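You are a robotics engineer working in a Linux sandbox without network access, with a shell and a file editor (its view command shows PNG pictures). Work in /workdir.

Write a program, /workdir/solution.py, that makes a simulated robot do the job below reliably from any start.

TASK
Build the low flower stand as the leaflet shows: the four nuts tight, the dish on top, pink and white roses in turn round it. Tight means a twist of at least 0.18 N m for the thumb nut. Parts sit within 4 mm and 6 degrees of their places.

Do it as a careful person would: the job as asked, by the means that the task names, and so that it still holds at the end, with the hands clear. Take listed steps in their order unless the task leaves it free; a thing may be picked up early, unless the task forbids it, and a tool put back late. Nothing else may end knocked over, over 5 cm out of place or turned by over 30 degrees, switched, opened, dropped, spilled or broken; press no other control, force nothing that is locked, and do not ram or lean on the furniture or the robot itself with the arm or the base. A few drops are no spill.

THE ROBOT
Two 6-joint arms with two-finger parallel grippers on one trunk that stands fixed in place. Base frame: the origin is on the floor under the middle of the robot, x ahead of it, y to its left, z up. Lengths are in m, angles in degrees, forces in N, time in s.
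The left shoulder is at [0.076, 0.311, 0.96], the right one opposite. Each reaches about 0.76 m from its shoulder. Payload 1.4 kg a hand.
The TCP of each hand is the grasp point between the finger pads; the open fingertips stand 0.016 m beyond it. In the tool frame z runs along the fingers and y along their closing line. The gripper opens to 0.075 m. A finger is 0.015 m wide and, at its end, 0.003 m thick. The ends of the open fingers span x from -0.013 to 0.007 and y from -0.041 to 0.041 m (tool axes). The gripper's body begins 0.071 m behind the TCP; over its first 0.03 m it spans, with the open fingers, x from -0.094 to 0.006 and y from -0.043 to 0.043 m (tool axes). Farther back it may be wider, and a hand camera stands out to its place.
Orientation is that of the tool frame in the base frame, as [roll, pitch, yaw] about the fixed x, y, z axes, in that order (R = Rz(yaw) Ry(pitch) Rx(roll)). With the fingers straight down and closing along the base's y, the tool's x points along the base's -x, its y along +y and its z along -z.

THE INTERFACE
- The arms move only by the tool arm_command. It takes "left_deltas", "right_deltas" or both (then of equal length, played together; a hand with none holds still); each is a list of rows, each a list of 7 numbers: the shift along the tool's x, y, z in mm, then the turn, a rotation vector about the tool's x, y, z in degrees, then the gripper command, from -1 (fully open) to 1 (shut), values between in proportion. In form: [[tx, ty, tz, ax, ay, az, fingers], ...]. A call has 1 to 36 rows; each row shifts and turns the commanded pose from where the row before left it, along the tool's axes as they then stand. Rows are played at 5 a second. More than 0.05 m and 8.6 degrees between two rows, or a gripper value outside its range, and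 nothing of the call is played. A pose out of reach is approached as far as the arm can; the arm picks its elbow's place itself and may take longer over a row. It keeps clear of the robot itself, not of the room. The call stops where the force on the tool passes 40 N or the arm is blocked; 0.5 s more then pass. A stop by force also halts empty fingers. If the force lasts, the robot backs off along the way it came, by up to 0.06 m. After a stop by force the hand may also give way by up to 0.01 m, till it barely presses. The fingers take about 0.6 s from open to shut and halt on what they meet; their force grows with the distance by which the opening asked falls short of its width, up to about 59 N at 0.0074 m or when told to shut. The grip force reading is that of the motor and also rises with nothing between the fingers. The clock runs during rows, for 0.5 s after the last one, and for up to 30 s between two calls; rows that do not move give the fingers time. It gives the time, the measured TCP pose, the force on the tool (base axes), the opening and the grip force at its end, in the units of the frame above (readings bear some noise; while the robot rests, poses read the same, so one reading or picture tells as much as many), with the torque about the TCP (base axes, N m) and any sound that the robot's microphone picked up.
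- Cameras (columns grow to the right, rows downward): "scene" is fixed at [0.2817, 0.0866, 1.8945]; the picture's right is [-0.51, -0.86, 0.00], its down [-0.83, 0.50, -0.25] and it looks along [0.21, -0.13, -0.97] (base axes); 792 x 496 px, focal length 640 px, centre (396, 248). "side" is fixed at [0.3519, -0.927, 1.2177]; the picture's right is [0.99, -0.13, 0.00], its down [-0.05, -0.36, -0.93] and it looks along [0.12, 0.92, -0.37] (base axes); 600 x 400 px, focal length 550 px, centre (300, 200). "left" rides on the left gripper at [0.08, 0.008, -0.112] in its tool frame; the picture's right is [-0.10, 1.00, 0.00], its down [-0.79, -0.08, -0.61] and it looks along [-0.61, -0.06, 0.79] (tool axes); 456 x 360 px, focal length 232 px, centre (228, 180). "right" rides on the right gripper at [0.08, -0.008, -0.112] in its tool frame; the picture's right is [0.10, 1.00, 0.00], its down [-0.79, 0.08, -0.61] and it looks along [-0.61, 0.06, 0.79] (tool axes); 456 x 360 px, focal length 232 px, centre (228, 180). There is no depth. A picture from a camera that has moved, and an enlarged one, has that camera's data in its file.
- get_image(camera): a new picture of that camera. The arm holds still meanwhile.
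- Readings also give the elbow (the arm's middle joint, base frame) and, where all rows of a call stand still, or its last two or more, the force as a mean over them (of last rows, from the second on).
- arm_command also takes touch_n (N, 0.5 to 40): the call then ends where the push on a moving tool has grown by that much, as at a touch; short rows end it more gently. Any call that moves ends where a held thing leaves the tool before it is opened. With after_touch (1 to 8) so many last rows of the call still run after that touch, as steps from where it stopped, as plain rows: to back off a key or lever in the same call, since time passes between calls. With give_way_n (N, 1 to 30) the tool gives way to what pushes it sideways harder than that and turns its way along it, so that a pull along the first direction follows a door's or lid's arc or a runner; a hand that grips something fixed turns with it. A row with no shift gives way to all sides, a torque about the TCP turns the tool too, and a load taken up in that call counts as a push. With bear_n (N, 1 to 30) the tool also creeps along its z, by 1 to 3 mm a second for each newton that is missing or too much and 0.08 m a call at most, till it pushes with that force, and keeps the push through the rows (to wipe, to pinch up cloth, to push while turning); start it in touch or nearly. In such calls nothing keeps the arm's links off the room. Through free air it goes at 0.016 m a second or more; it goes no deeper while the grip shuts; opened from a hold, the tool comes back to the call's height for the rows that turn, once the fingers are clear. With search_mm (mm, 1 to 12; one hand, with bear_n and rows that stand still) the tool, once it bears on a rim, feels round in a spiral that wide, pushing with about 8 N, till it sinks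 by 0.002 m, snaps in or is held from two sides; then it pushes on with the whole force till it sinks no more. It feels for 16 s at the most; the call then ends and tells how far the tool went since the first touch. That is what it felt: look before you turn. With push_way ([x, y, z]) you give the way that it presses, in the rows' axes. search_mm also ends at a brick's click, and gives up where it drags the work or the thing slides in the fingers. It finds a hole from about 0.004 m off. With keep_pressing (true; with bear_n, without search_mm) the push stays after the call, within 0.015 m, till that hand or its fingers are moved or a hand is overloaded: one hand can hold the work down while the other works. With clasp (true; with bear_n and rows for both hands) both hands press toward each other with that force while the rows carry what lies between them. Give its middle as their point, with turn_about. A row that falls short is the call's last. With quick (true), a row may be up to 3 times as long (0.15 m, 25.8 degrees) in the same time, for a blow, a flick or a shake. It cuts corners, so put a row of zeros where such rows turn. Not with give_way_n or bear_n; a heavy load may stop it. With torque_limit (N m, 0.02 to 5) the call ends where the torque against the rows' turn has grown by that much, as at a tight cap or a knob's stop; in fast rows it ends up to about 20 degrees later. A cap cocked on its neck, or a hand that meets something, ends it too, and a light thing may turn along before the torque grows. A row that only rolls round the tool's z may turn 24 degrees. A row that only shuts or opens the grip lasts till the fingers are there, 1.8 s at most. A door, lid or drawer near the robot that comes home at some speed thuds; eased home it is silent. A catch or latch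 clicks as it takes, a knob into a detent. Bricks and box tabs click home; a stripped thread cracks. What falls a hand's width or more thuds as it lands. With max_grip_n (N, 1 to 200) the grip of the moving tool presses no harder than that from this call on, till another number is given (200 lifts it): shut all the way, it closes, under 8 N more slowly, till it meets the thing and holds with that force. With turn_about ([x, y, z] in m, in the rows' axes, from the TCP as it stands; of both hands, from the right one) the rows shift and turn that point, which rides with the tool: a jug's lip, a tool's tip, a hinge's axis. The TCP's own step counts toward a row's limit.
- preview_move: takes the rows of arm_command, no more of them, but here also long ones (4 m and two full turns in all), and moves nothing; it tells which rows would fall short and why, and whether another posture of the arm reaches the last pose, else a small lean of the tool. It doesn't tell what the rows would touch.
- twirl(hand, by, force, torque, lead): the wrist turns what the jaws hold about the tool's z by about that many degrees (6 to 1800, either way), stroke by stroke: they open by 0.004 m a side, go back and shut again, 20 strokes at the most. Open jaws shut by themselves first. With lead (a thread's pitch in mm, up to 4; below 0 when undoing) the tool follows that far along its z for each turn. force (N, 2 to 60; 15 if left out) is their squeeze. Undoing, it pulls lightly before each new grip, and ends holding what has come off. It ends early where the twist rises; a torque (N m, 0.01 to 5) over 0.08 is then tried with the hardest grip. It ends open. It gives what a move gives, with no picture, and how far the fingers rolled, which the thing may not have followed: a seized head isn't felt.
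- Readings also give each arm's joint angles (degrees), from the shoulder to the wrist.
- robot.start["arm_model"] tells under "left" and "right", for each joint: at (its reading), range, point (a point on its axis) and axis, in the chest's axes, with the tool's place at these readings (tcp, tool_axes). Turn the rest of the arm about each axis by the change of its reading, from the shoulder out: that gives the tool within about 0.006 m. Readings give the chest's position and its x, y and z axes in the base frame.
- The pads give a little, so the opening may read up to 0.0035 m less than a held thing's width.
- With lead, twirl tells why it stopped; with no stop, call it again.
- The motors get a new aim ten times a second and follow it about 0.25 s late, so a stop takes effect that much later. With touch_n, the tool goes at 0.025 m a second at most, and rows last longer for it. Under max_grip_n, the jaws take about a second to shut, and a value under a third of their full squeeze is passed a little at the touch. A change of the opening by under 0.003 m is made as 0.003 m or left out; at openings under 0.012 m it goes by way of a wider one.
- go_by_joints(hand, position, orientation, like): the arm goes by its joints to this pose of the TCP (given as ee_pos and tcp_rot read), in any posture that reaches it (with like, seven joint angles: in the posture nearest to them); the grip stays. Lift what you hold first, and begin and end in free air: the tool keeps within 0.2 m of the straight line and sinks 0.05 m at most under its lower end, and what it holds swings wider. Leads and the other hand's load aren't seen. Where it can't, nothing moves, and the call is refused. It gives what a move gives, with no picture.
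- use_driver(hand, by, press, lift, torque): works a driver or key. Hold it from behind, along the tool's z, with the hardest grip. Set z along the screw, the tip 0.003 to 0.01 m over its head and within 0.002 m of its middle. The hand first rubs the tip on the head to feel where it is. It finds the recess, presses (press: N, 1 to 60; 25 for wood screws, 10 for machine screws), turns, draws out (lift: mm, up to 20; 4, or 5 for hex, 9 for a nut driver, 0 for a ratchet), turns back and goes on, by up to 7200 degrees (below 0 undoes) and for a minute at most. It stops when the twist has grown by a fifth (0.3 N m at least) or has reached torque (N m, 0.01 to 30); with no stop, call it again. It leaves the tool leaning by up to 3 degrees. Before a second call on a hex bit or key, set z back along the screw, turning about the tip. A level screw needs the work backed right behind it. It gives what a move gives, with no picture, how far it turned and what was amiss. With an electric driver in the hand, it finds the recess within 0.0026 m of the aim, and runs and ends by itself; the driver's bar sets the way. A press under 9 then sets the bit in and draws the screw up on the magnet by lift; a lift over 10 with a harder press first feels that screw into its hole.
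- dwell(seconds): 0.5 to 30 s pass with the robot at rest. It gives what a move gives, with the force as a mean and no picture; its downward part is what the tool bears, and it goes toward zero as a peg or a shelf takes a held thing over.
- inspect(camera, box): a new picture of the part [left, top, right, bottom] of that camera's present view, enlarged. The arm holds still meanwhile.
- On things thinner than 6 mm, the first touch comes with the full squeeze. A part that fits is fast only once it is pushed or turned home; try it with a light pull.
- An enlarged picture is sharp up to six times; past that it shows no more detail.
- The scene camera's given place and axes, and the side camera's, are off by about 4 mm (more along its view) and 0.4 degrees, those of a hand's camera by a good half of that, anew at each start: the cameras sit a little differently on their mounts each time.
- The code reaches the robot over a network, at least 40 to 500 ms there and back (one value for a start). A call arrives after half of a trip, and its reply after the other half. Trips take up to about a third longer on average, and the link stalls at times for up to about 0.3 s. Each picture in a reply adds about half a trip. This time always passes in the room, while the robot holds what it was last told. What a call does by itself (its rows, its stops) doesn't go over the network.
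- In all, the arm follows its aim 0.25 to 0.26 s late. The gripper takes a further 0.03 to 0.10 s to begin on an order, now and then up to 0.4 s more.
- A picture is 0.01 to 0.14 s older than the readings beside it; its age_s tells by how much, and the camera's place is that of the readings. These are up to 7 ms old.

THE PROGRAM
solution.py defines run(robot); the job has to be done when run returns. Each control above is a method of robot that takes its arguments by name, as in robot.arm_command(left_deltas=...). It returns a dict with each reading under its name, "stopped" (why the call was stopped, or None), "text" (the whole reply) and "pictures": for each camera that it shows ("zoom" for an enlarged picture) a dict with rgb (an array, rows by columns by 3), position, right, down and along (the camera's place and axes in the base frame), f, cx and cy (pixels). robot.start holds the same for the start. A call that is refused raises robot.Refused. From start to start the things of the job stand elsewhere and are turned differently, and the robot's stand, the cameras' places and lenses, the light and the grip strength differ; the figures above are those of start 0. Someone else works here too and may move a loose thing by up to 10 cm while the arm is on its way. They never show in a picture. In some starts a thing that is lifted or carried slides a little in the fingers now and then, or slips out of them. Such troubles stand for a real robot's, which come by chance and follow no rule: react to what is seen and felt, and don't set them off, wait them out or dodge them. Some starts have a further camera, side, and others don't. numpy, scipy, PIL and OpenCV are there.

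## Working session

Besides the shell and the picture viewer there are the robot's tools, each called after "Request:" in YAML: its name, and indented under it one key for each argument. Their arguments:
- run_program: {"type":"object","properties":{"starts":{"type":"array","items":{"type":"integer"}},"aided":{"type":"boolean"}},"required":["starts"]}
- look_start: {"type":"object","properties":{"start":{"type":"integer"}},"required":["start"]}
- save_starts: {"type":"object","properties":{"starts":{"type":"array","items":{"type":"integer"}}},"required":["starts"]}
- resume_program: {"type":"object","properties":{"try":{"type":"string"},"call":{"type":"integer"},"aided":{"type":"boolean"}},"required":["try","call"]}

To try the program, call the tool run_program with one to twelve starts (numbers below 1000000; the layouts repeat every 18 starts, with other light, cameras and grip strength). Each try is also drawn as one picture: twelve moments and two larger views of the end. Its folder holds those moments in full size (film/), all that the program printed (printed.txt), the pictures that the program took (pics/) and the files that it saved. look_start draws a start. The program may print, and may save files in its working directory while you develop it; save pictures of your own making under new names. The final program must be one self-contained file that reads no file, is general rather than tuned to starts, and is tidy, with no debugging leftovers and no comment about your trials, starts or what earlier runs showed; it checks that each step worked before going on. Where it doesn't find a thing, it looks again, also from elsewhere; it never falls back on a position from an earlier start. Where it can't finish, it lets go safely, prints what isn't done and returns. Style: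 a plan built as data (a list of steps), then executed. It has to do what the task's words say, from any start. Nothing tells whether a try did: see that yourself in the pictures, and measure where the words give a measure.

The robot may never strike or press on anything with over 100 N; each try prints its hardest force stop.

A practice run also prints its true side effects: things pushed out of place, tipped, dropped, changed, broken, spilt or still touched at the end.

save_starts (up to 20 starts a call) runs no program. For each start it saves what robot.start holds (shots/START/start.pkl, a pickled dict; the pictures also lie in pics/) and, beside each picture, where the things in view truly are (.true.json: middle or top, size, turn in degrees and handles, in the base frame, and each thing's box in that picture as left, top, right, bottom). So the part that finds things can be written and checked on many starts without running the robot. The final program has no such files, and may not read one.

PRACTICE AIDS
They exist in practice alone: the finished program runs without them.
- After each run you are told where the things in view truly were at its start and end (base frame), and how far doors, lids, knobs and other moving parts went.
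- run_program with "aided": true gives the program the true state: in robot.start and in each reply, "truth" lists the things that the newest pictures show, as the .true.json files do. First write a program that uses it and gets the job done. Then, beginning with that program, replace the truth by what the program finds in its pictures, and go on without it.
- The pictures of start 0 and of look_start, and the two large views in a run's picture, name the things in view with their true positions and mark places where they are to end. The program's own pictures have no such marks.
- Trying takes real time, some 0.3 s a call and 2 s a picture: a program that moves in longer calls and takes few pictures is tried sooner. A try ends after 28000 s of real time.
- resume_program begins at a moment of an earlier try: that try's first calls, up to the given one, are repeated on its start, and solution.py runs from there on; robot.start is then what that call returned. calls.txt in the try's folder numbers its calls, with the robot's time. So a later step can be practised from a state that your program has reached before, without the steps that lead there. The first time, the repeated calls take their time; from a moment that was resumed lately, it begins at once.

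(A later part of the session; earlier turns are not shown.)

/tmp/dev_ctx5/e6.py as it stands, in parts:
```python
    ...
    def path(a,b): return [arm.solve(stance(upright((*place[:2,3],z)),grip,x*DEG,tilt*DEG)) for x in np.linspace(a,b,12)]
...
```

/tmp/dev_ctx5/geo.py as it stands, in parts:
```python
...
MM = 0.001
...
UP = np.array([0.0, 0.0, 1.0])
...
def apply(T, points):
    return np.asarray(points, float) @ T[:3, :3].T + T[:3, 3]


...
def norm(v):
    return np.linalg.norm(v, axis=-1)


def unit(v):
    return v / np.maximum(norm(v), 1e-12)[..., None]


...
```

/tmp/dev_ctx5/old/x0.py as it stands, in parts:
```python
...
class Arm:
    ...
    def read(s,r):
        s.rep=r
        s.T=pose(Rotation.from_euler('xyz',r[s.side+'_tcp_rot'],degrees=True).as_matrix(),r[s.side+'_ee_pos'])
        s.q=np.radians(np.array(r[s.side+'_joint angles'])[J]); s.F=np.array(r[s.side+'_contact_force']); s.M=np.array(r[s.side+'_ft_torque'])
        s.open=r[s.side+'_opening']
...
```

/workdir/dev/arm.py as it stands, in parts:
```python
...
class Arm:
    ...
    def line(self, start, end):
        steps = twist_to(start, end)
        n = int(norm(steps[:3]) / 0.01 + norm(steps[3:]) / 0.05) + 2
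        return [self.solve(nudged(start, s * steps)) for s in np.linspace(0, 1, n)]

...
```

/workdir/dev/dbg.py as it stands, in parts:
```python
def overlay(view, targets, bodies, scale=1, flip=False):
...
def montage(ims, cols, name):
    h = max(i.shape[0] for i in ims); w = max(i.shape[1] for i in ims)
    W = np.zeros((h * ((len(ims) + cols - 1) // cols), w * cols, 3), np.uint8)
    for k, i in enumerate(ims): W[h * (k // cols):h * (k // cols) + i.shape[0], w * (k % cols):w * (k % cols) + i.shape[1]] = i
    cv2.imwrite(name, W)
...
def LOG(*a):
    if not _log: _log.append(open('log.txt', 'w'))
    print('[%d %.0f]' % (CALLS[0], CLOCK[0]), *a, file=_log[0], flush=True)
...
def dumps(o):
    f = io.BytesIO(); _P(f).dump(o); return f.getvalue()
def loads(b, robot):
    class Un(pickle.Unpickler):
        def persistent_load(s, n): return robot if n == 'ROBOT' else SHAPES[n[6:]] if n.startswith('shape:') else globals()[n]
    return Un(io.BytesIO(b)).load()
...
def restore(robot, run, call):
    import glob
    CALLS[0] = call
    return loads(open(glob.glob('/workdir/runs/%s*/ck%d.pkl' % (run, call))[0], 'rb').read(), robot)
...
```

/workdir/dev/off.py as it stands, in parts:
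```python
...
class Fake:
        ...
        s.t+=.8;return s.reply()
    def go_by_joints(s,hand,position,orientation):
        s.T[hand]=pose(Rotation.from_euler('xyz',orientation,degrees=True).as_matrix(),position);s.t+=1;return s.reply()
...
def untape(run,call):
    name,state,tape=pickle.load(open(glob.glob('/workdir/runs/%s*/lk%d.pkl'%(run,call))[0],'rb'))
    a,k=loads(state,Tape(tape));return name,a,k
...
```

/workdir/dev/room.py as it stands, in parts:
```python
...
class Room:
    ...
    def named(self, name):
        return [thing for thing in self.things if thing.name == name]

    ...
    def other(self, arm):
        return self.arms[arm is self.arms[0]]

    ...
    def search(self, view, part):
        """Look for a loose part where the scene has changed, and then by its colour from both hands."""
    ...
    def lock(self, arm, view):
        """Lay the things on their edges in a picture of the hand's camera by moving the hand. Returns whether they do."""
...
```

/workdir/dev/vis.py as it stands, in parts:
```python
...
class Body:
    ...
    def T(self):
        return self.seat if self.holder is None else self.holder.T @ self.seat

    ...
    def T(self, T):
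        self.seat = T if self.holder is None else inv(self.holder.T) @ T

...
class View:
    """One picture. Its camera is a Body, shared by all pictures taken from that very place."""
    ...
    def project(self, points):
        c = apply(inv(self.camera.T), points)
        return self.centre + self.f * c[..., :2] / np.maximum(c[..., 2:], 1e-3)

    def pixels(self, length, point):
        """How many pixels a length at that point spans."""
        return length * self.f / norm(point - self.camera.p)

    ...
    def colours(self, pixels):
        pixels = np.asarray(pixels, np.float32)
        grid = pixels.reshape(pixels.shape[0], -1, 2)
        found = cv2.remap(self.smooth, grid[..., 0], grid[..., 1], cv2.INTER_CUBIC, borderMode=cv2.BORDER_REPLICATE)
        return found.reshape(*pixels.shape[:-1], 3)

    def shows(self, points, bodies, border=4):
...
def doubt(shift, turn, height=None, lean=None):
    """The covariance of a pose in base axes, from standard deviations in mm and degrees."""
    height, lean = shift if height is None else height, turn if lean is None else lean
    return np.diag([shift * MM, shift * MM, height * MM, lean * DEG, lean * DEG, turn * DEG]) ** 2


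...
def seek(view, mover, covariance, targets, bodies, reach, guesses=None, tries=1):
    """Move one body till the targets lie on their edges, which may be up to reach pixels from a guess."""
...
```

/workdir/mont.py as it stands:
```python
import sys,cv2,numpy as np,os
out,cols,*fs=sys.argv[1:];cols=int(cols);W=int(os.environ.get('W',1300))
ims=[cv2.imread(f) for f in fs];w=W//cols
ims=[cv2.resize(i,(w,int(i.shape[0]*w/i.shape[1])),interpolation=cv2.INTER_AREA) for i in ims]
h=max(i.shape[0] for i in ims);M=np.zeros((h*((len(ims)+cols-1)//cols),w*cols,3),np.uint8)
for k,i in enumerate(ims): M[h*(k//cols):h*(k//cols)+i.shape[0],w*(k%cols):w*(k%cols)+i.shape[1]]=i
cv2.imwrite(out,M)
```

View /tmp/m.png

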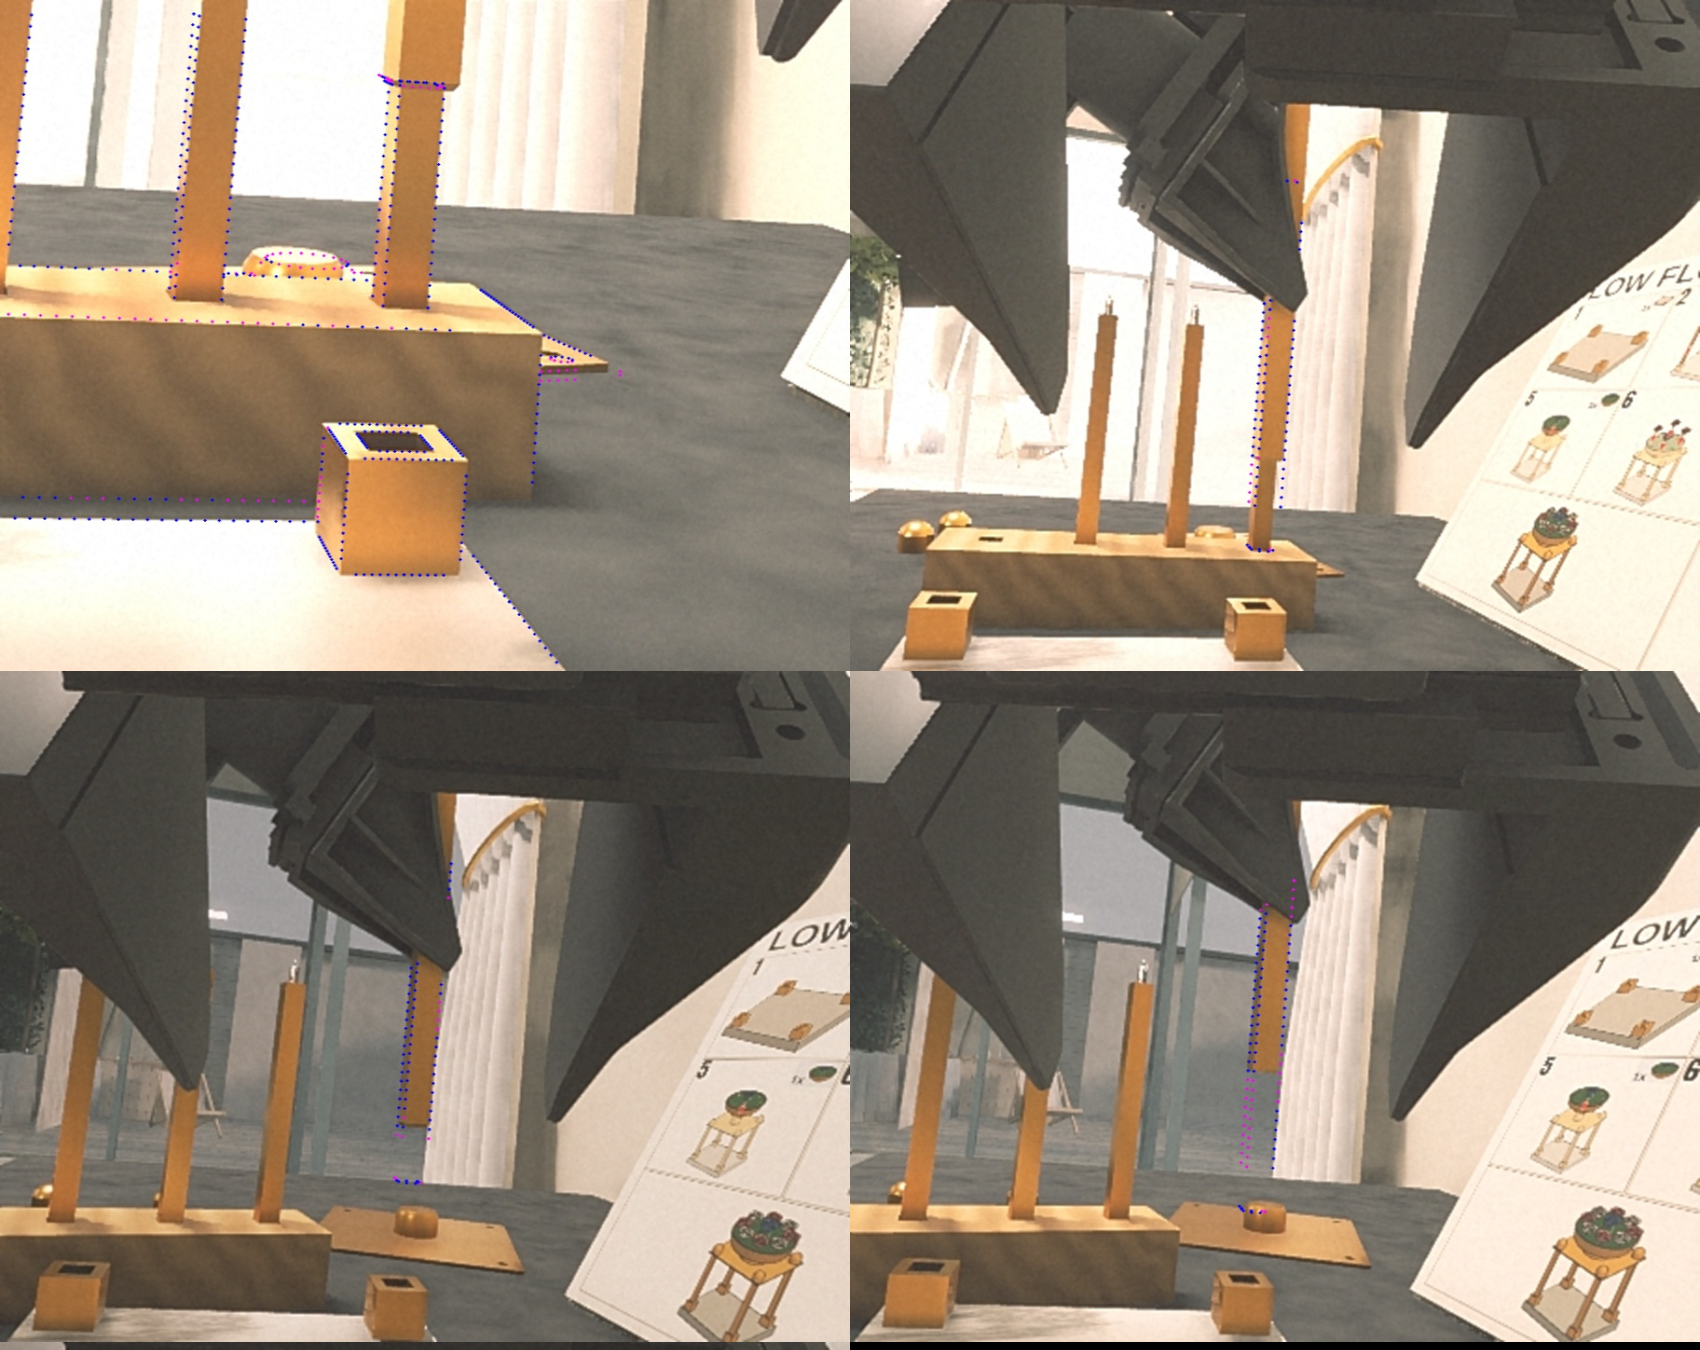

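```bash
cd /workdir; export OMP_NUM_THREADS=1; cat > /tmp/f1.py <<'EOF'
exec(open('/workdir/dev/off.py').read())
SHOWING[0]=0;LOG=lambda *a:0
out=[]
for s in range(41,53):
    run='029_start%d'%s;L=open('/workdir/runs/%s/log.txt'%run).read().split('\n')
    calls=sorted({int(l[1:].split()[0]) for l in L if 'slid?' in l})
    stop=min([int(l[1:].split()[0]) for l in L if 'RELAY' in l]+[9999])
    seat0=None
    for c in calls:
        if c>stop: break
        name,(room,arm,reach),k=untape(run,c)
        post,helper=arm.held,room.other(arm)
        if seat0 is None or any('lifted' in l and last<int(l[1:].split()[0])<c for l in L): seat0=post.seat
        last=c;post.seat=seat0
        view=room.view(helper.camera,[post.p])
        if not room.lock(helper,view): print(s,c,'no lock');continue
        out.append((s,c,dumps((room,arm)),view.rgb.astype(np.uint8),view.f,view.centre))
pickle.dump(out,open('/tmp/feet.pkl','wb'));print(len(out))
EOF
timeout 500 python /tmp/f1.py; grep -h "look \[('post'" runs/028_start33/log.txt | head -8 | cut -c1-150
```

```text
76grep: runs/028_start33/log.txt: No such file or directory
```

```bash
cd /workdir; export OMP_NUM_THREADS=1; cat > /tmp/f2.py <<'EOF'
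exec(open('/workdir/dev/off.py').read())
SHOWING[0]=0;LOG=lambda *a:0
D=pickle.load(open('/tmp/feet.pkl','rb'));ims=[];S=[]
for s,c,st,rgb,f,centre in D:
    room,arm=loads(st,None);post,helper=arm.held,room.other(arm)
    view=View(dict(rgb=rgb,f=f,cx=centre[0]+.5,cy=centre[1]+.5),helper.camera,[a.hand for a in room.arms]+[arm.links])
    seen,found=seek(view,post,doubt(2,0.5,0.01,1.5),[post],room.things,view.pixels(6*MM,post.p))
    heights=np.arange(50,-65,-.5)*MM;across=unit(np.cross(post.T[:3,2],post.p-view.camera.p))
    pts=apply(post.T,np.outer(heights,UP))[:,None]+np.outer(np.arange(-12,12.1,.5)*MM,across)
    strip=view.colours(view.project(pts));S.append((s,c,strip,view.pixels(MM,post.p),view.shows(pts[:,24],[t for t in room.things if t is not post])))
    im=cv2.resize(strip.clip(0,255).astype(np.uint8)[:,:,::-1],None,fx=1.3,fy=1.5);cv2.line(im,(0,150),(8,150),(255,0,0),2)
    cv2.putText(im,'%d %d'%(s,c),(0,12),0,.4,(255,0,255));ims.append(im)
montage(ims,26,'/tmp/m.png');pickle.dump(S,open('/tmp/strips.pkl','wb'))
EOF
timeout 500 python /tmp/f2.py; ls runs | grep 028 | tr '\n' ' '
```

```text
028_start16 028_start23 028_start24 028_start25 028_start35 028_start36 028_start37 028_start38 028_start39 028_start40 
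```

View /tmp/m.png

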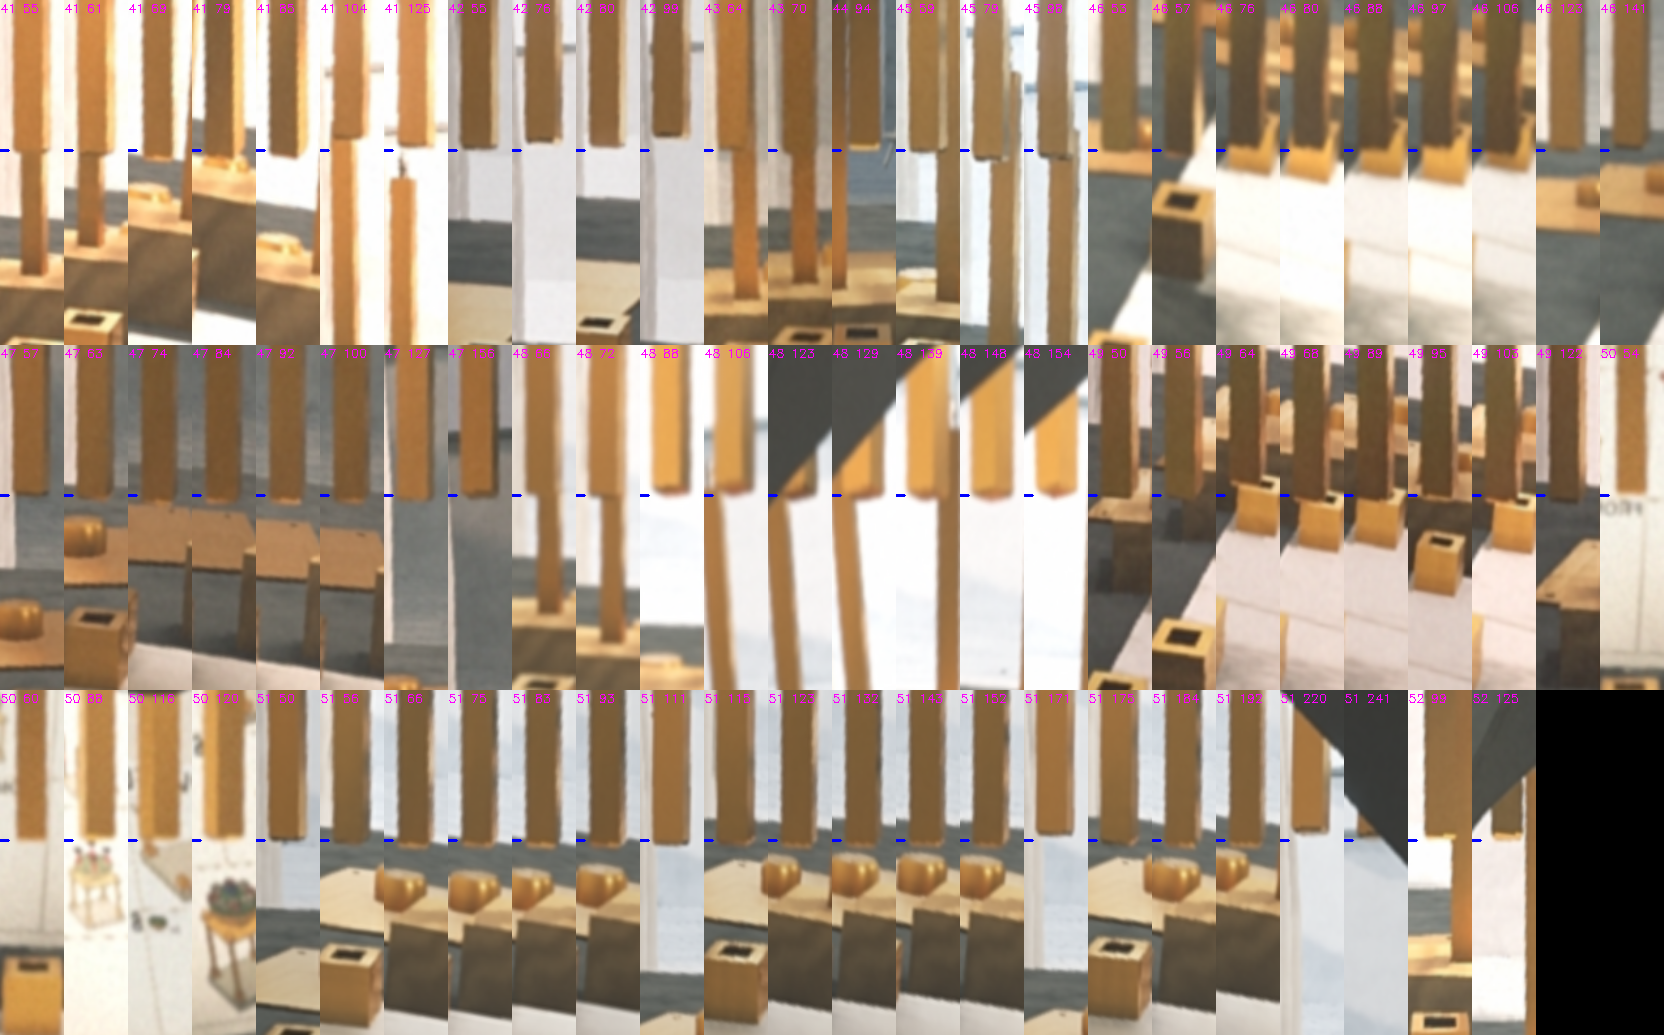

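```bash
cd /workdir; export OMP_NUM_THREADS=1; cat > /tmp/f3.py <<'EOF'
import pickle,numpy as np,cv2
S=pickle.load(open('/tmp/strips.pkl','rb'));h=np.arange(50,-65,-.5)
np.set_printoptions(precision=1,suppress=True,linewidth=200)
for half,gap,q in ((4.5,2,50),(4.5,2,75),(5.5,2,75),(5.5,2,60),(5.5,3,60),(4.5,3,75),(5.5,1.5,60)):
  N=[];G=[]
  for s,c,strip,px,vis in S:
    if (s,c) in ((48,123),(48,129),(48,139),(48,148),(48,154),(51,220),(51,241),(52,125)): continue
    k=int(half*2);g=int(gap*2);x=cv2.blur(strip[:,24-k:25+k],(1,4))
    d=np.linalg.norm(x[2*g:]-x[:-2*g],axis=2)/(x[:-2*g].mean(2)+40)*100;st=np.percentile(d,q,axis=1);hh=h[g:-g]
    N.append(st[hh>10].max());G.append(st[abs(hh)<7].max())
  print(half,gap,q,'noise',np.sort(N)[[len(N)//2,-6,-5,-4,-3,-2,-1]],'signal',np.sort(G)[:8])
EOF
python /tmp/f3.py; grep -h "look \[('post'" runs/028_start35/log.txt | head -8 | cut -c1-150
```

```text
4.5 2 50 noise [ 3.2  5.2  5.2  5.3  6.2  6.6 98.6] signal [ 8.1 10.  15.4 17.4 21.6 26.7 26.8 33.4]
4.5 2 75 noise [  4.2   6.7   6.7   7.1   7.6   8.6 104.7] signal [16.9 17.  29.1 35.1 36.8 37.5 37.9 40. ]
5.5 2 75 noise [  4.6   7.5   7.6   7.8   9.3   9.3 105.4] signal [28.7 36.  36.8 37.3 37.5 38.8 40.  40.7]
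5.5 2 60 noise [  3.7   5.7   6.2   6.7   6.9   7.5 102.2] signal [ 9.6 16.7 17.5 25.  27.3 30.  31.4 34.4]
5.5 3 60 noise [  4.    7.5   7.7   8.    8.2   8.5 101.6] signal [13.5 19.3 19.3 26.4 32.4 33.3 34.6 37.6]
4.5 3 75 noise [  4.6   8.2   8.2   8.6   8.7   9.2 105.5] signal [19.4 19.5 34.6 35.6 38.9 43.2 43.7 45.3]
5.5 1.5 60 noise [ 3.2  4.9  5.   5.2  6.3  7.  97.9] signal [ 9.1 14.6 15.4 21.5 24.1 29.6 29.6 32.4]
```

```bash
cd /workdir/runs; python - <<'EOF'
import re,glob,collections,numpy as np
R=collections.defaultdict(list)
for f in glob.glob('02[78]_*/log.txt'):
    first=False
    for l in open(f):
        if ' watch ' in l: first=True
        m=re.search(r"look \[\('(\w+)', \[(.*?)\], array",l)
        if m and first and l.count('array')==1:
            first=False;c=np.array(eval('['+m.group(2)+']')).sum(0);R[m.group(1)].append((round(c[1]/max(c[0],1),2),int(c[1]),f[4:11]))
for k,v in R.items(): print(k,len(v),sorted(v)[:7],'min found',sorted(x[1] for x in v)[:5])
EOF
for s in 43 44 52; do grep -m1 -B12 "stand is not" 029_start$s/log.txt | cut -c1-170; echo; done
```

```text
[78 126]   closer nut 31 38
[79 126]   closer nut 30 38
[80 126]   closer nut 58 78
[81 126]   closer nut 0 0
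[82 129] route left 0 0 [12.16 16.  ]
[83 130] watch -0.47 2.39
[83 130] route right 0 0 [30. 30.]
[84 131] route right 0 0 [30. 30.]
[88 140] lock left 0 0 [0. 0. 0. 0. 0. 0.]
[88 140] lock left 0 0 [0. 0. 0. 0. 0. 0.]
[88 140] lock right 594 428 [-0.35 -0.51  2.17 -0.26  0.19 -0.29]
[88 140] look [('post', [(32, 11)], array([ 3.64, -0.89,  2.22,  0.58, -0.48, -0.14]))]
[88 140] TROUBLE the stand is not where it was 

[50 82] settle miss [ 0.32 -0.46  0.92  0.2  -0.16 -0.12] [0. 0. 0. 0. 0. 0.]
[51 83] shut 0.0114 54.2 [ 0.43  0.91  0.82  0.32 -0.08  0.05]
[52 88] lifted 0.011 54.1
[53 89] route left 0.12 0.04 [17.85 15.97]
[54 94] watch -0.53 2.53
[54 94] route right 0 0 [30. 30.]
[55 96] route right 0 0 [30. 30.]
[59 105] lock left 0 0 [0. 0. 0. 0. 0. 0.]
[59 105] lock left 0 0 [0. 0. 0. 0. 0. 0.]
[59 105] lock right 595 320 [-0.19  0.64 -0.64 -0.22  0.57 -0.07]
[59 105] lock right 619 465 [-4.55 -0.91  1.64 -0.46  0.66 -0.62]
[59 105] look [('post', [(13, 8)], array([ 0.  , -0.05, -0.63,  0.28, -0.2 ,  0.02]))]
[59 105] TROUBLE the stand is not where it was 

[50 98]    settle [ 0.47 -0.09  0.55  0.11 -0.07  0.14]
[50 98] settle miss [ 0.47 -0.09  0.55  0.11 -0.07  0.14] [ 0.08 -0.18 -0.3   0.19  0.05  0.06]
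[51 100] shut 0.0112 54.2 [0.16 0.01 0.36 0.09 0.03 0.14]
[52 105] lifted 0.0112 54.3
[53 106] route left 0 0.04 [19.44 16.  ]
[54 109] watch -0.5 2.54
[54 109] route right 0 0 [30. 30.]
[55 110] route right 0 0 [30. 30.]
[59 120] lock left 0 0 [0. 0. 0. 0. 0. 0.]
[59 120] lock left 0 0 [0. 0. 0. 0. 0. 0.]
[59 120] lock right 518 357 [-0.62 -4.43  3.1  -0.37 -0.62 -0.33]
[59 120] look [('post', [(13, 9)], array([-0.01,  0.08,  1.11,  0.83, -0.12,  0.01]))]
[59 120] TROUBLE the stand is not where it was 
```

```bash
cd /workdir/runs; ls 028_start35 | head -5; ls 028_start35 | grep -v "^d\|^lk\|^ck"; grep -m6 -A6 "watch" 028_start35/log.txt | cut -c1-150 | head -30; f() { grep -c . /dev/null; }; n=$(awk '/look \[|SLID|identify \(|fingers|survey/{k++} /TROUBLE the stand/{print k; exit}' 029_start44/log.txt); ls 029_start44/d0* | head -14 | tr '\n' ' '; W=1700 python ../mont.py /tmp/m.png 2 029_start44/d010_look.jpg 029_start52/d010_look.jpg
```

```text
calls.txt
ck100.pkl
ck111.pkl
ck121.pkl
ck141.pkl
calls.txt
film
film.png
log.txt
pics
printed.txt
solution.py
029_start44/d001_fingers.jpg 029_start44/d002_fingers.jpg 029_start44/d003_survey.jpg 029_start44/d004_look.jpg 029_start44/d005_look.jpg 029_start44/d006_look.jpg 029_start44/d007_look.jpg 029_start44/d008_identify.jpg 029_start44/d009_identify.jpg 029_start44/d010_identify.jpg 029_start44/d011_look.jpg 029_start44/d012_look.jpg 029_start44/d013_look.jpg 029_start44/d014_look.jpg [ WARN:0@0.006] global loadsave.cpp:275 findDecoder imread_('029_start44/d010_look.jpg'): can't open/read file: check file path/integrity
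Traceback (most recent call last):
  File "/workdir/runs/../mont.py", line 4, in <module>
    ims=[cv2.resize(i,(w,int(i.shape[0]*w/i.shape[1])),interpolation=cv2.INTER_AREA) for i in ims]
                             ^^^^^^^
AttributeError: 'NoneType' object has no attribute 'shape'
```

View /tmp/m.png

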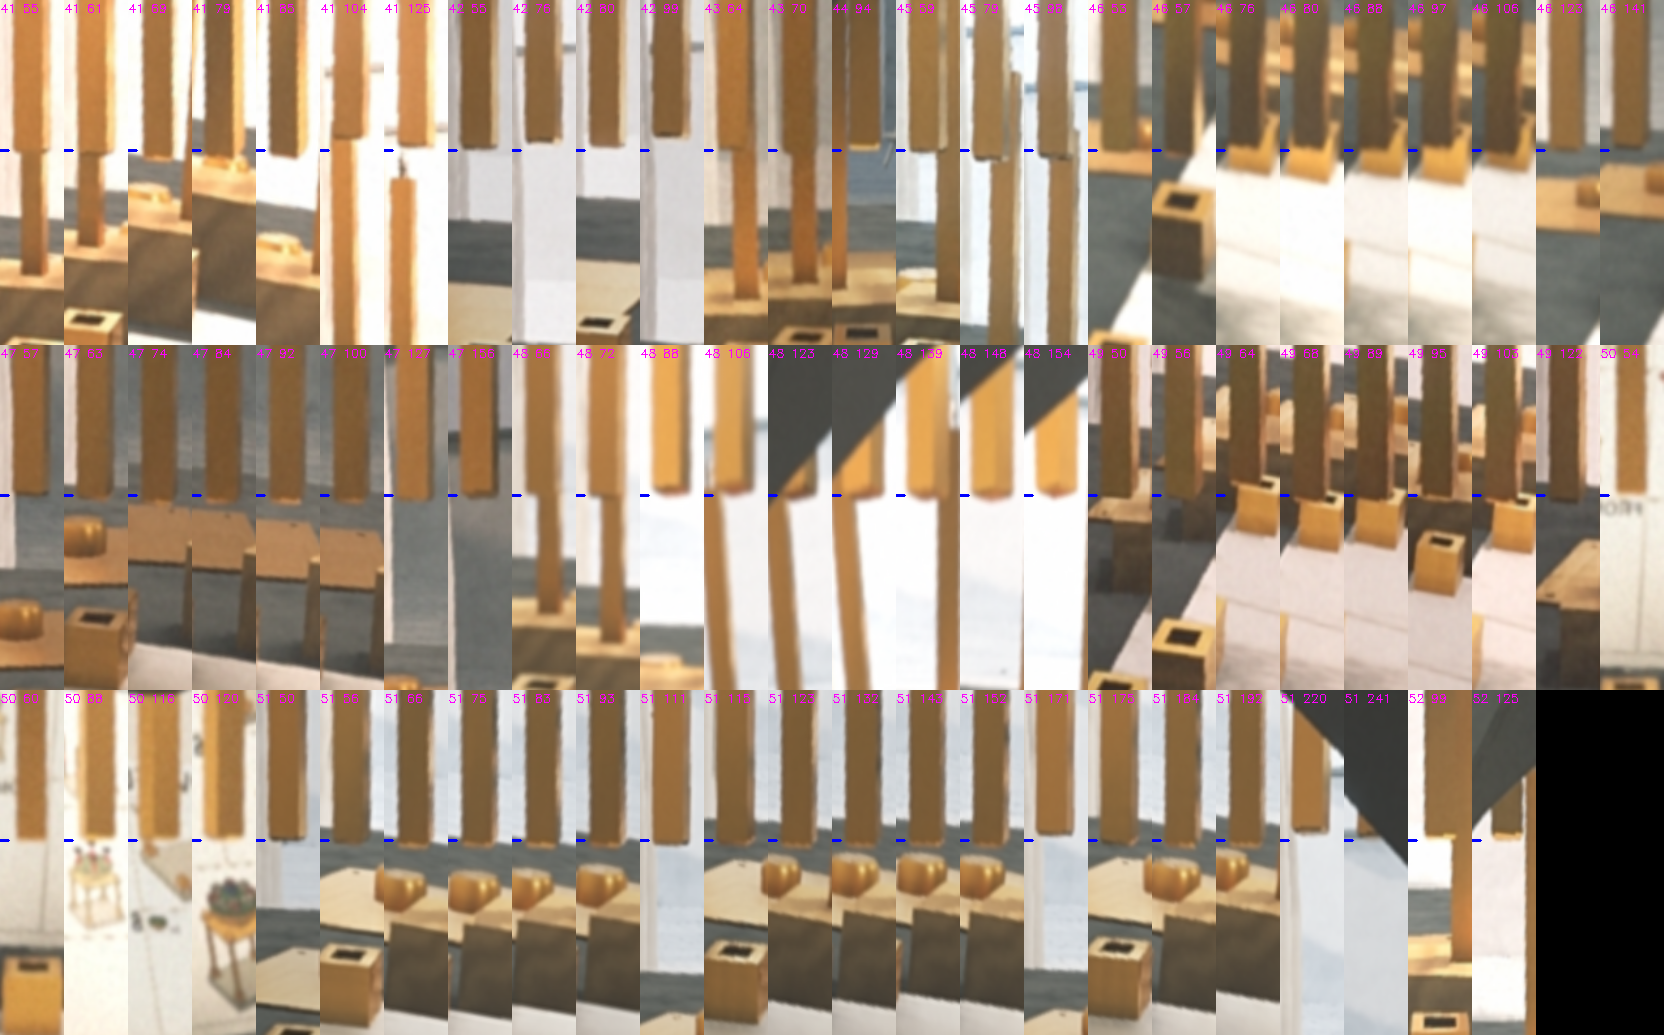

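```bash
cd /workdir/runs; grep -A8 "lifted" 028_start35/log.txt | cut -c1-150 | head -14; for s in $(seq 41 52); do echo "== $s: $(sed -n '/DONE finding/,/fetch/p' 029_start$s/log.txt | grep -v "CHECK\|route\|DONE\|fetch" | cut -d']' -f2- | cut -c1-110 | tr '\n' ';')"; done; W=1700 python ../mont.py /tmp/m.png 2 029_start44/d013_look.jpg 029_start52/d010_look.jpg 029_start44/d008_identify.jpg 029_start44/d009_identify.jpg
```

```text
[32 60] PROBE rose lifted [ 5. -2. -0.] [-3.  3.  4.] 36.9
[32 60] route right 0.04 0 [14.22 30.  ]
[34 66] PROBE rose there [ 6. -3. -2.] [-1. -5.  4.] 36.9
[36 75] PROBE rose waited [ 5. -3. -2.] [-0. -5.  4.] 36.9
[36 75] route right 0 0 [30. 30.]
[38 81] PROBE rose back [ 6. -1.  0.] [-4.  2.  4.] 36.4
[40 84] CHECKPOINT nut
[41 86] route left 0 0 [30.   15.37]
[43 91] lock left 233 205 [ 0.57 -0.9   1.83 -0.72 -0.22 -0.03]
--
[49 99] PROBE nut lifted [ 5. -4.  0.] [-1. -6.  1.] 24.2
[49 99] route left 0.12 0.04 [18.62 30.  ]
[51 105] PROBE nut there [ 0. -5.  2.] [-0. -5. -2.] 23.9
[53 114] PROBE nut waited [ 0. -4.  1.] [ 0. -4. -1.] 23.9
== 41:    closer rose rack 67 69;   closer nut 23 70;   closer nut 65 83;   closer nut 66 82;   closer nut 62 81;   closer nut 43 70;
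== 42:    closer nut 53 67;   closer nut 48 67;   closer nut 51 67;   closer nut 55 68;
== 43:    closer rose rack 157 164;   closer nut 26 78;   closer nut 22 78;   closer nut 57 78;   closer nut 35 47;   closer nut 26 78;   identify (332, 436) 0.0 [(0.24, 87), (0.24, 89), (0.23, 88), (0.23, 90), (0.16, 87)];   identify (342, 431) 0.0 [(0.23, 88), (0.21, 93), (0.19, 90), (0.17, 88), (0.16, 90)];   identify (327, 426) 0.0 [(0.4, 89), (0.25, 88), (0.24, 89), (0.23, 90), (0.22, 90)];   identify (361, 495) 0.0 [(0.71, 82)]; SEARCH nut scene [0.24 0.23 0.4  0.71] (array([0.17, 0.2 , 0.75]), 82);   closer nut 23 78;   identify (332, 436) 0.0 [(0.32, 91), (0.24, 88), (0.23, 89), (0.22, 90), (0.2, 86)];   identify (342, 431) 0.0 [(0.22, 88), (0.18, 90), (0.17, 91)];   identify (327, 426) 0.0 [(0.39, 89), (0.37, 90), (0.32, 89), (0.28, 89), (0.21, 93)];   identify (361, 495) 0.025 [(0.72, 82)]; SEARCH nut scene [0.32 0.22 0.39 0.72] (array([0.17, 0.2 , 0.78]), 82);
== 44:    closer nut 53 65;   closer nut 47 63;   closer nut 0 0;   closer nut 21 66;   closer nut 19 66;   identify (342, 422) 0.0 [(0.4, 90), (0.32, 90), (0.27, 92), (0.27, 0), (0.26, 87)];   identify (270, 495) 0.0 [(0.43, 93)];   identify (413, 495) 0.0 [];   identify (411, 486) 0.0 [];   identify (404, 494) 0.0 [];   identify (236, 481) 0.0 [(0.37, 90), (0.21, 89)]; SEARCH nut scene [0.4  0.43 0.   0.   0.   0.37] (array([0.09, 0.36, 0.75]), 93); MISSING nut False;
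== 45:    closer rose rack 94 94;   closer nut 24 57;   closer nut 49 56;   closer nut 15 23;   closer nut 21 52;   closer nut 24 57;   identify (264, 0) 0.0 [];   identify (261, 8) 0.0 [];   identify (195, 58) 0.0 []; SEARCH nut scene [0. 0. 0.] None; MISSING nut False;   closer nut 22 52; SEARCH nut scene [] None; MISSING nut False;
== 46:    closer nut 58 68;   closer nut 54 69;   closer nut 41 70;   closer nut 48 68;
== 47:    closer nut 52 58;   closer nut 27 60;   closer nut 50 60;   closer nut 44 58;   closer nut 26 60; SEARCH nut scene [] None; MISSING nut False;
== 48:    closer nut 0 0;   closer nut 15 69;   closer nut 19 69;   closer nut 53 69;   closer nut 19 69;   identify (254, 495) 0.0 [(0.4, 90), (0.38, 92)];   identify (403, 488) 0.0 [];   identify (329, 416) 0.0 [(0.34, 88), (0.19, 87), (0.19, 92)];   identify (262, 488) 0.0 [(0.32, 87), (0.19, 92)];   identify (237, 476) 0.0 [(0.38, 92), (0.38, 92), (0.21, 88)];   identify (218, 481) 0.0 [(0.38, 92), (0.2, 88)]; SEARCH nut scene [0.4  0.   0.34 0.32 0.38 0.38] (array([0.11, 0.38, 0.75]), 90); MISSING nut False;   closer nut 20 69;   identify (254, 495) 0.0 [(0.45, 92), (0.4, 90)];   identify (329, 416) 0.0 [(0.35, 88), (0.19, 90), (0.19, 92)];   identify (262, 488) 0.0 [(0.29, 87)];   identify (237, 476) 0.0 [(0.37, 92), (0.37, 92), (0.21, 88)];   identify (218, 481) 0.0 [(0.38, 92), (0.2, 88)];   identify (271, 493) 0.0 [(0.39, 90), (0.38, 89), (0.33, 92), (0.32, 89), (0.26, 90)]; SEARCH nut scene [0.45 0.35 0.29 0.37 0.38 0.39] (array([0.1 , 0.36, 0.75]), 92); MISSING nut False;
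== 49:    closer nut 54 70;   closer nut 57 72;   closer nut 51 70;   closer nut 52 70;
== 50:    closer nut 53 78;   closer nut 53 78;   closer nut 16 80;   closer nut 62 79;   closer nut 21 80;   identify (79, 486) 0.0 [(0.42, 89), (0.31, 89), (0.27, 91)]; SEARCH nut scene [0.42] (array([0.07, 0.41, 0.75]), 89); MISSING nut False;
== 51:    closer rose rack 39 39;   closer nut 58 78;   closer nut 57 78;   closer nut 72 79;   closer nut 48 67;
== 52:    closer rose rack 46 49;   closer nut 22 66;   closer nut 29 67;   closer nut 57 68;   closer nut 31 68;   closer nut 20 66; SEARCH nut scene [] None; MISSING nut False;   closer nut 26 67; SEARCH nut scene [] None; MISSING nut False;   closer nut 32 68; SEARCH nut scene [] None; MISSING nut False;
```

View /tmp/m.png

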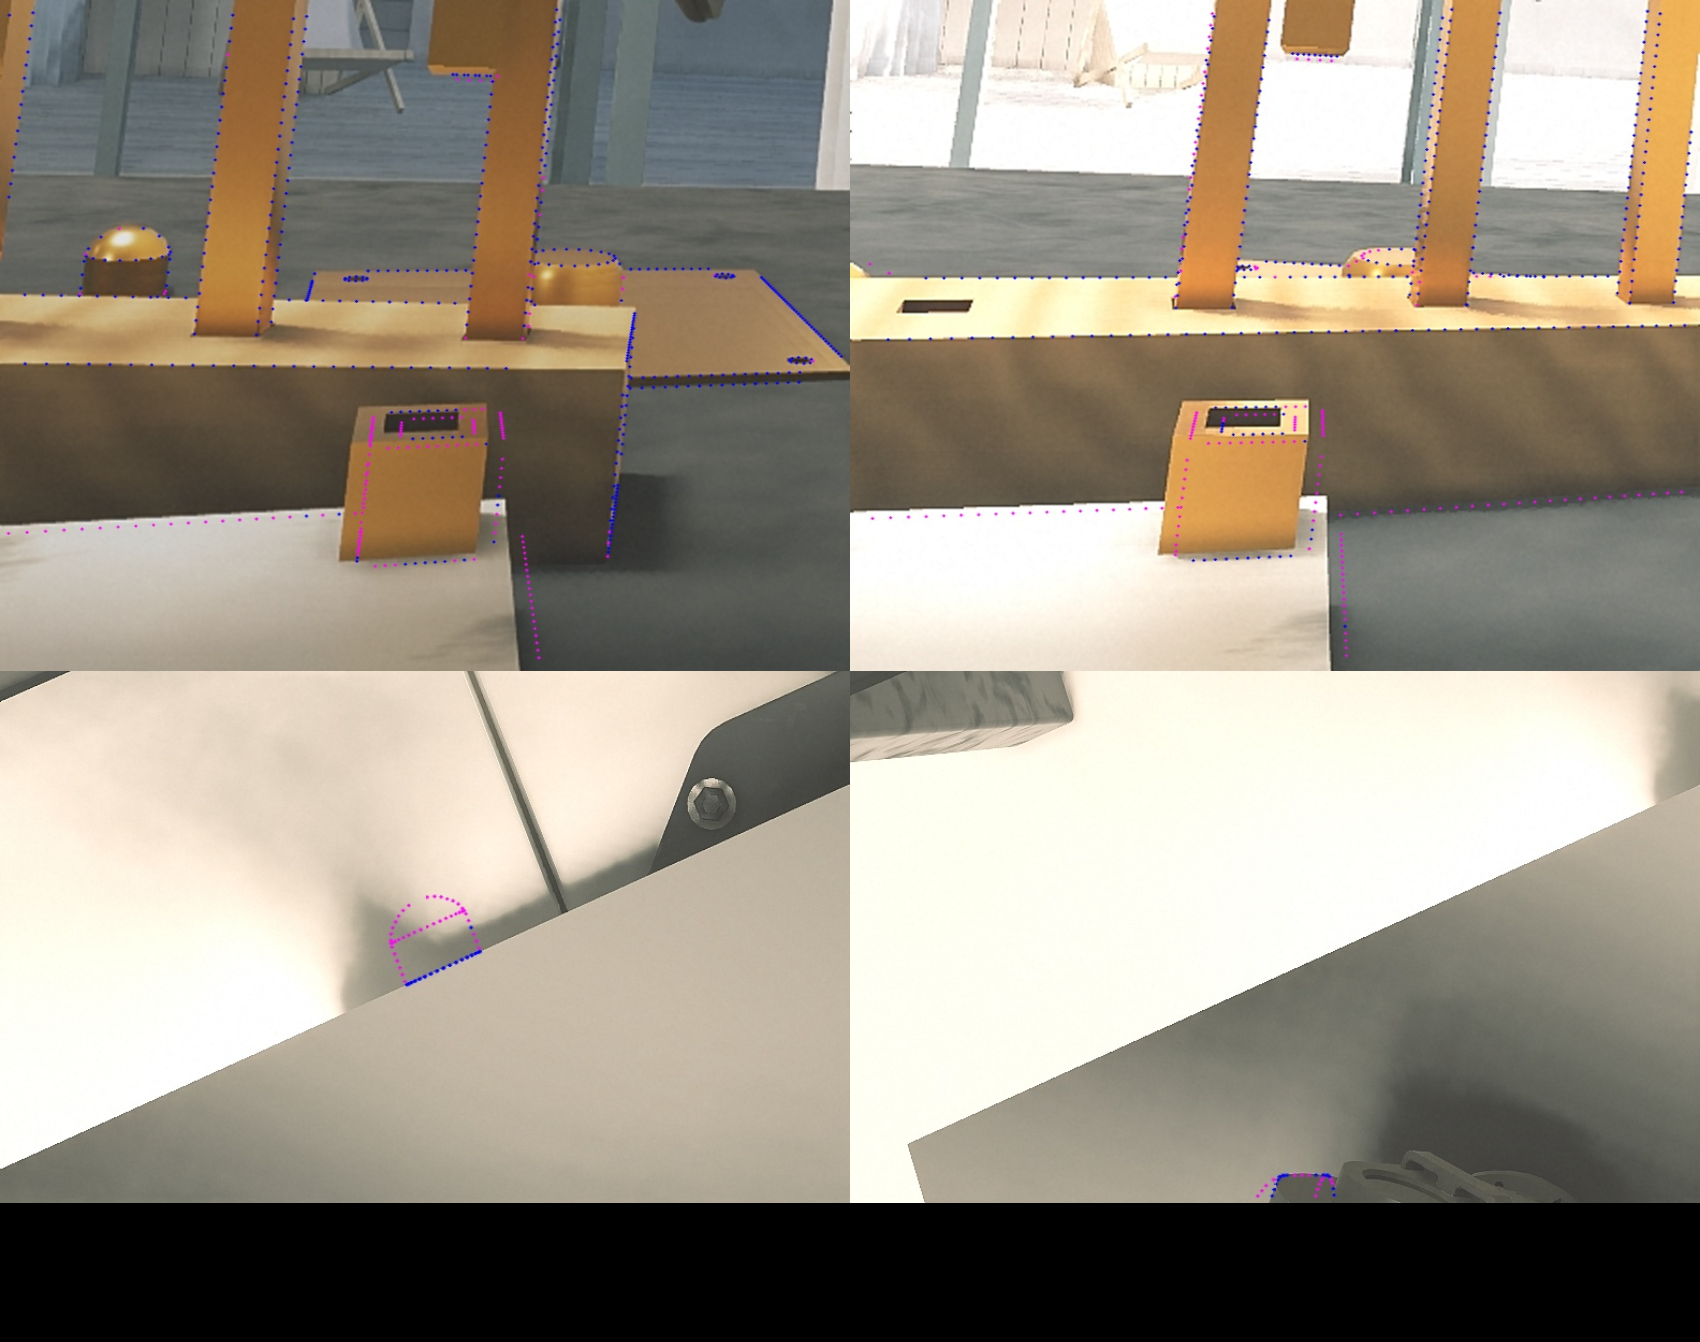

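```bash
cd /workdir; export OMP_NUM_THREADS=1; cat > /tmp/n1.py <<'EOF'
exec(open('/workdir/dev/off.py').read())
SHOWING[0]=0;LOG=lambda *a:0
def pic(f):
    j=json.load(open(f[:-4]+'.json'));j['rgb']=cv2.imread(f)[:,:,::-1];return j
ims=[];DATA=[]
for s in range(41,53):
    d='/workdir/runs/029_start%d/'%s;ck=sorted(int(os.path.basename(f)[2:-4]) for f in glob.glob(d+'ck*.pkl'))[1]
    w=restore(None,'029_start%d'%s,ck);room=w.room
    L=[l for l in open(d+'log.txt') if 'closer nut' in l][:4]
    zs=sorted(glob.glob(d+'pics/*zoom.png'))
    if s==41: print(json.load(open(zs[0][:-4]+'.json')))
    got=0
    for f in zs:
        p=pic(f)
        if 'position' not in p or p['position'][2]<1.5 or p['f']<2500: continue
        v=View(p,room.scene)
        for n in room.named('nut'):
            if norm(v.project(n.p)-v.size/2)<40 and got<4:
                got+=1;DATA.append((s,ck,f,room.things.index(n)))
                x,y=v.project(n.p).astype(int);ims.append(overlay(v,[n],room.things,2)[2*y-130:2*y+130,2*x-130:2*x+130])
montage(ims,8,'/tmp/m.png');pickle.dump(DATA,open('/tmp/nuts.pkl','wb'));print(len(ims))
EOF
python /tmp/n1.py; python -c "
import cv2;im=cv2.imread('/tmp/m.png');cv2.imwrite('/tmp/m.png',cv2.resize(im,None,fx=.8,fy=.8,interpolation=cv2.INTER_AREA))"
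```

```text
{'position': [0.1777, 0.4433, 1.0645], 'right': [-0.7405, 0.6651, 0.0959], 'down': [-0.1378, -0.2899, 0.9471], 'along': [0.6578, 0.6882, 0.3063], 'f': 464.6, 'cx': 224.0, 'cy': 180.0, 'age_s': 0.047}
48
```

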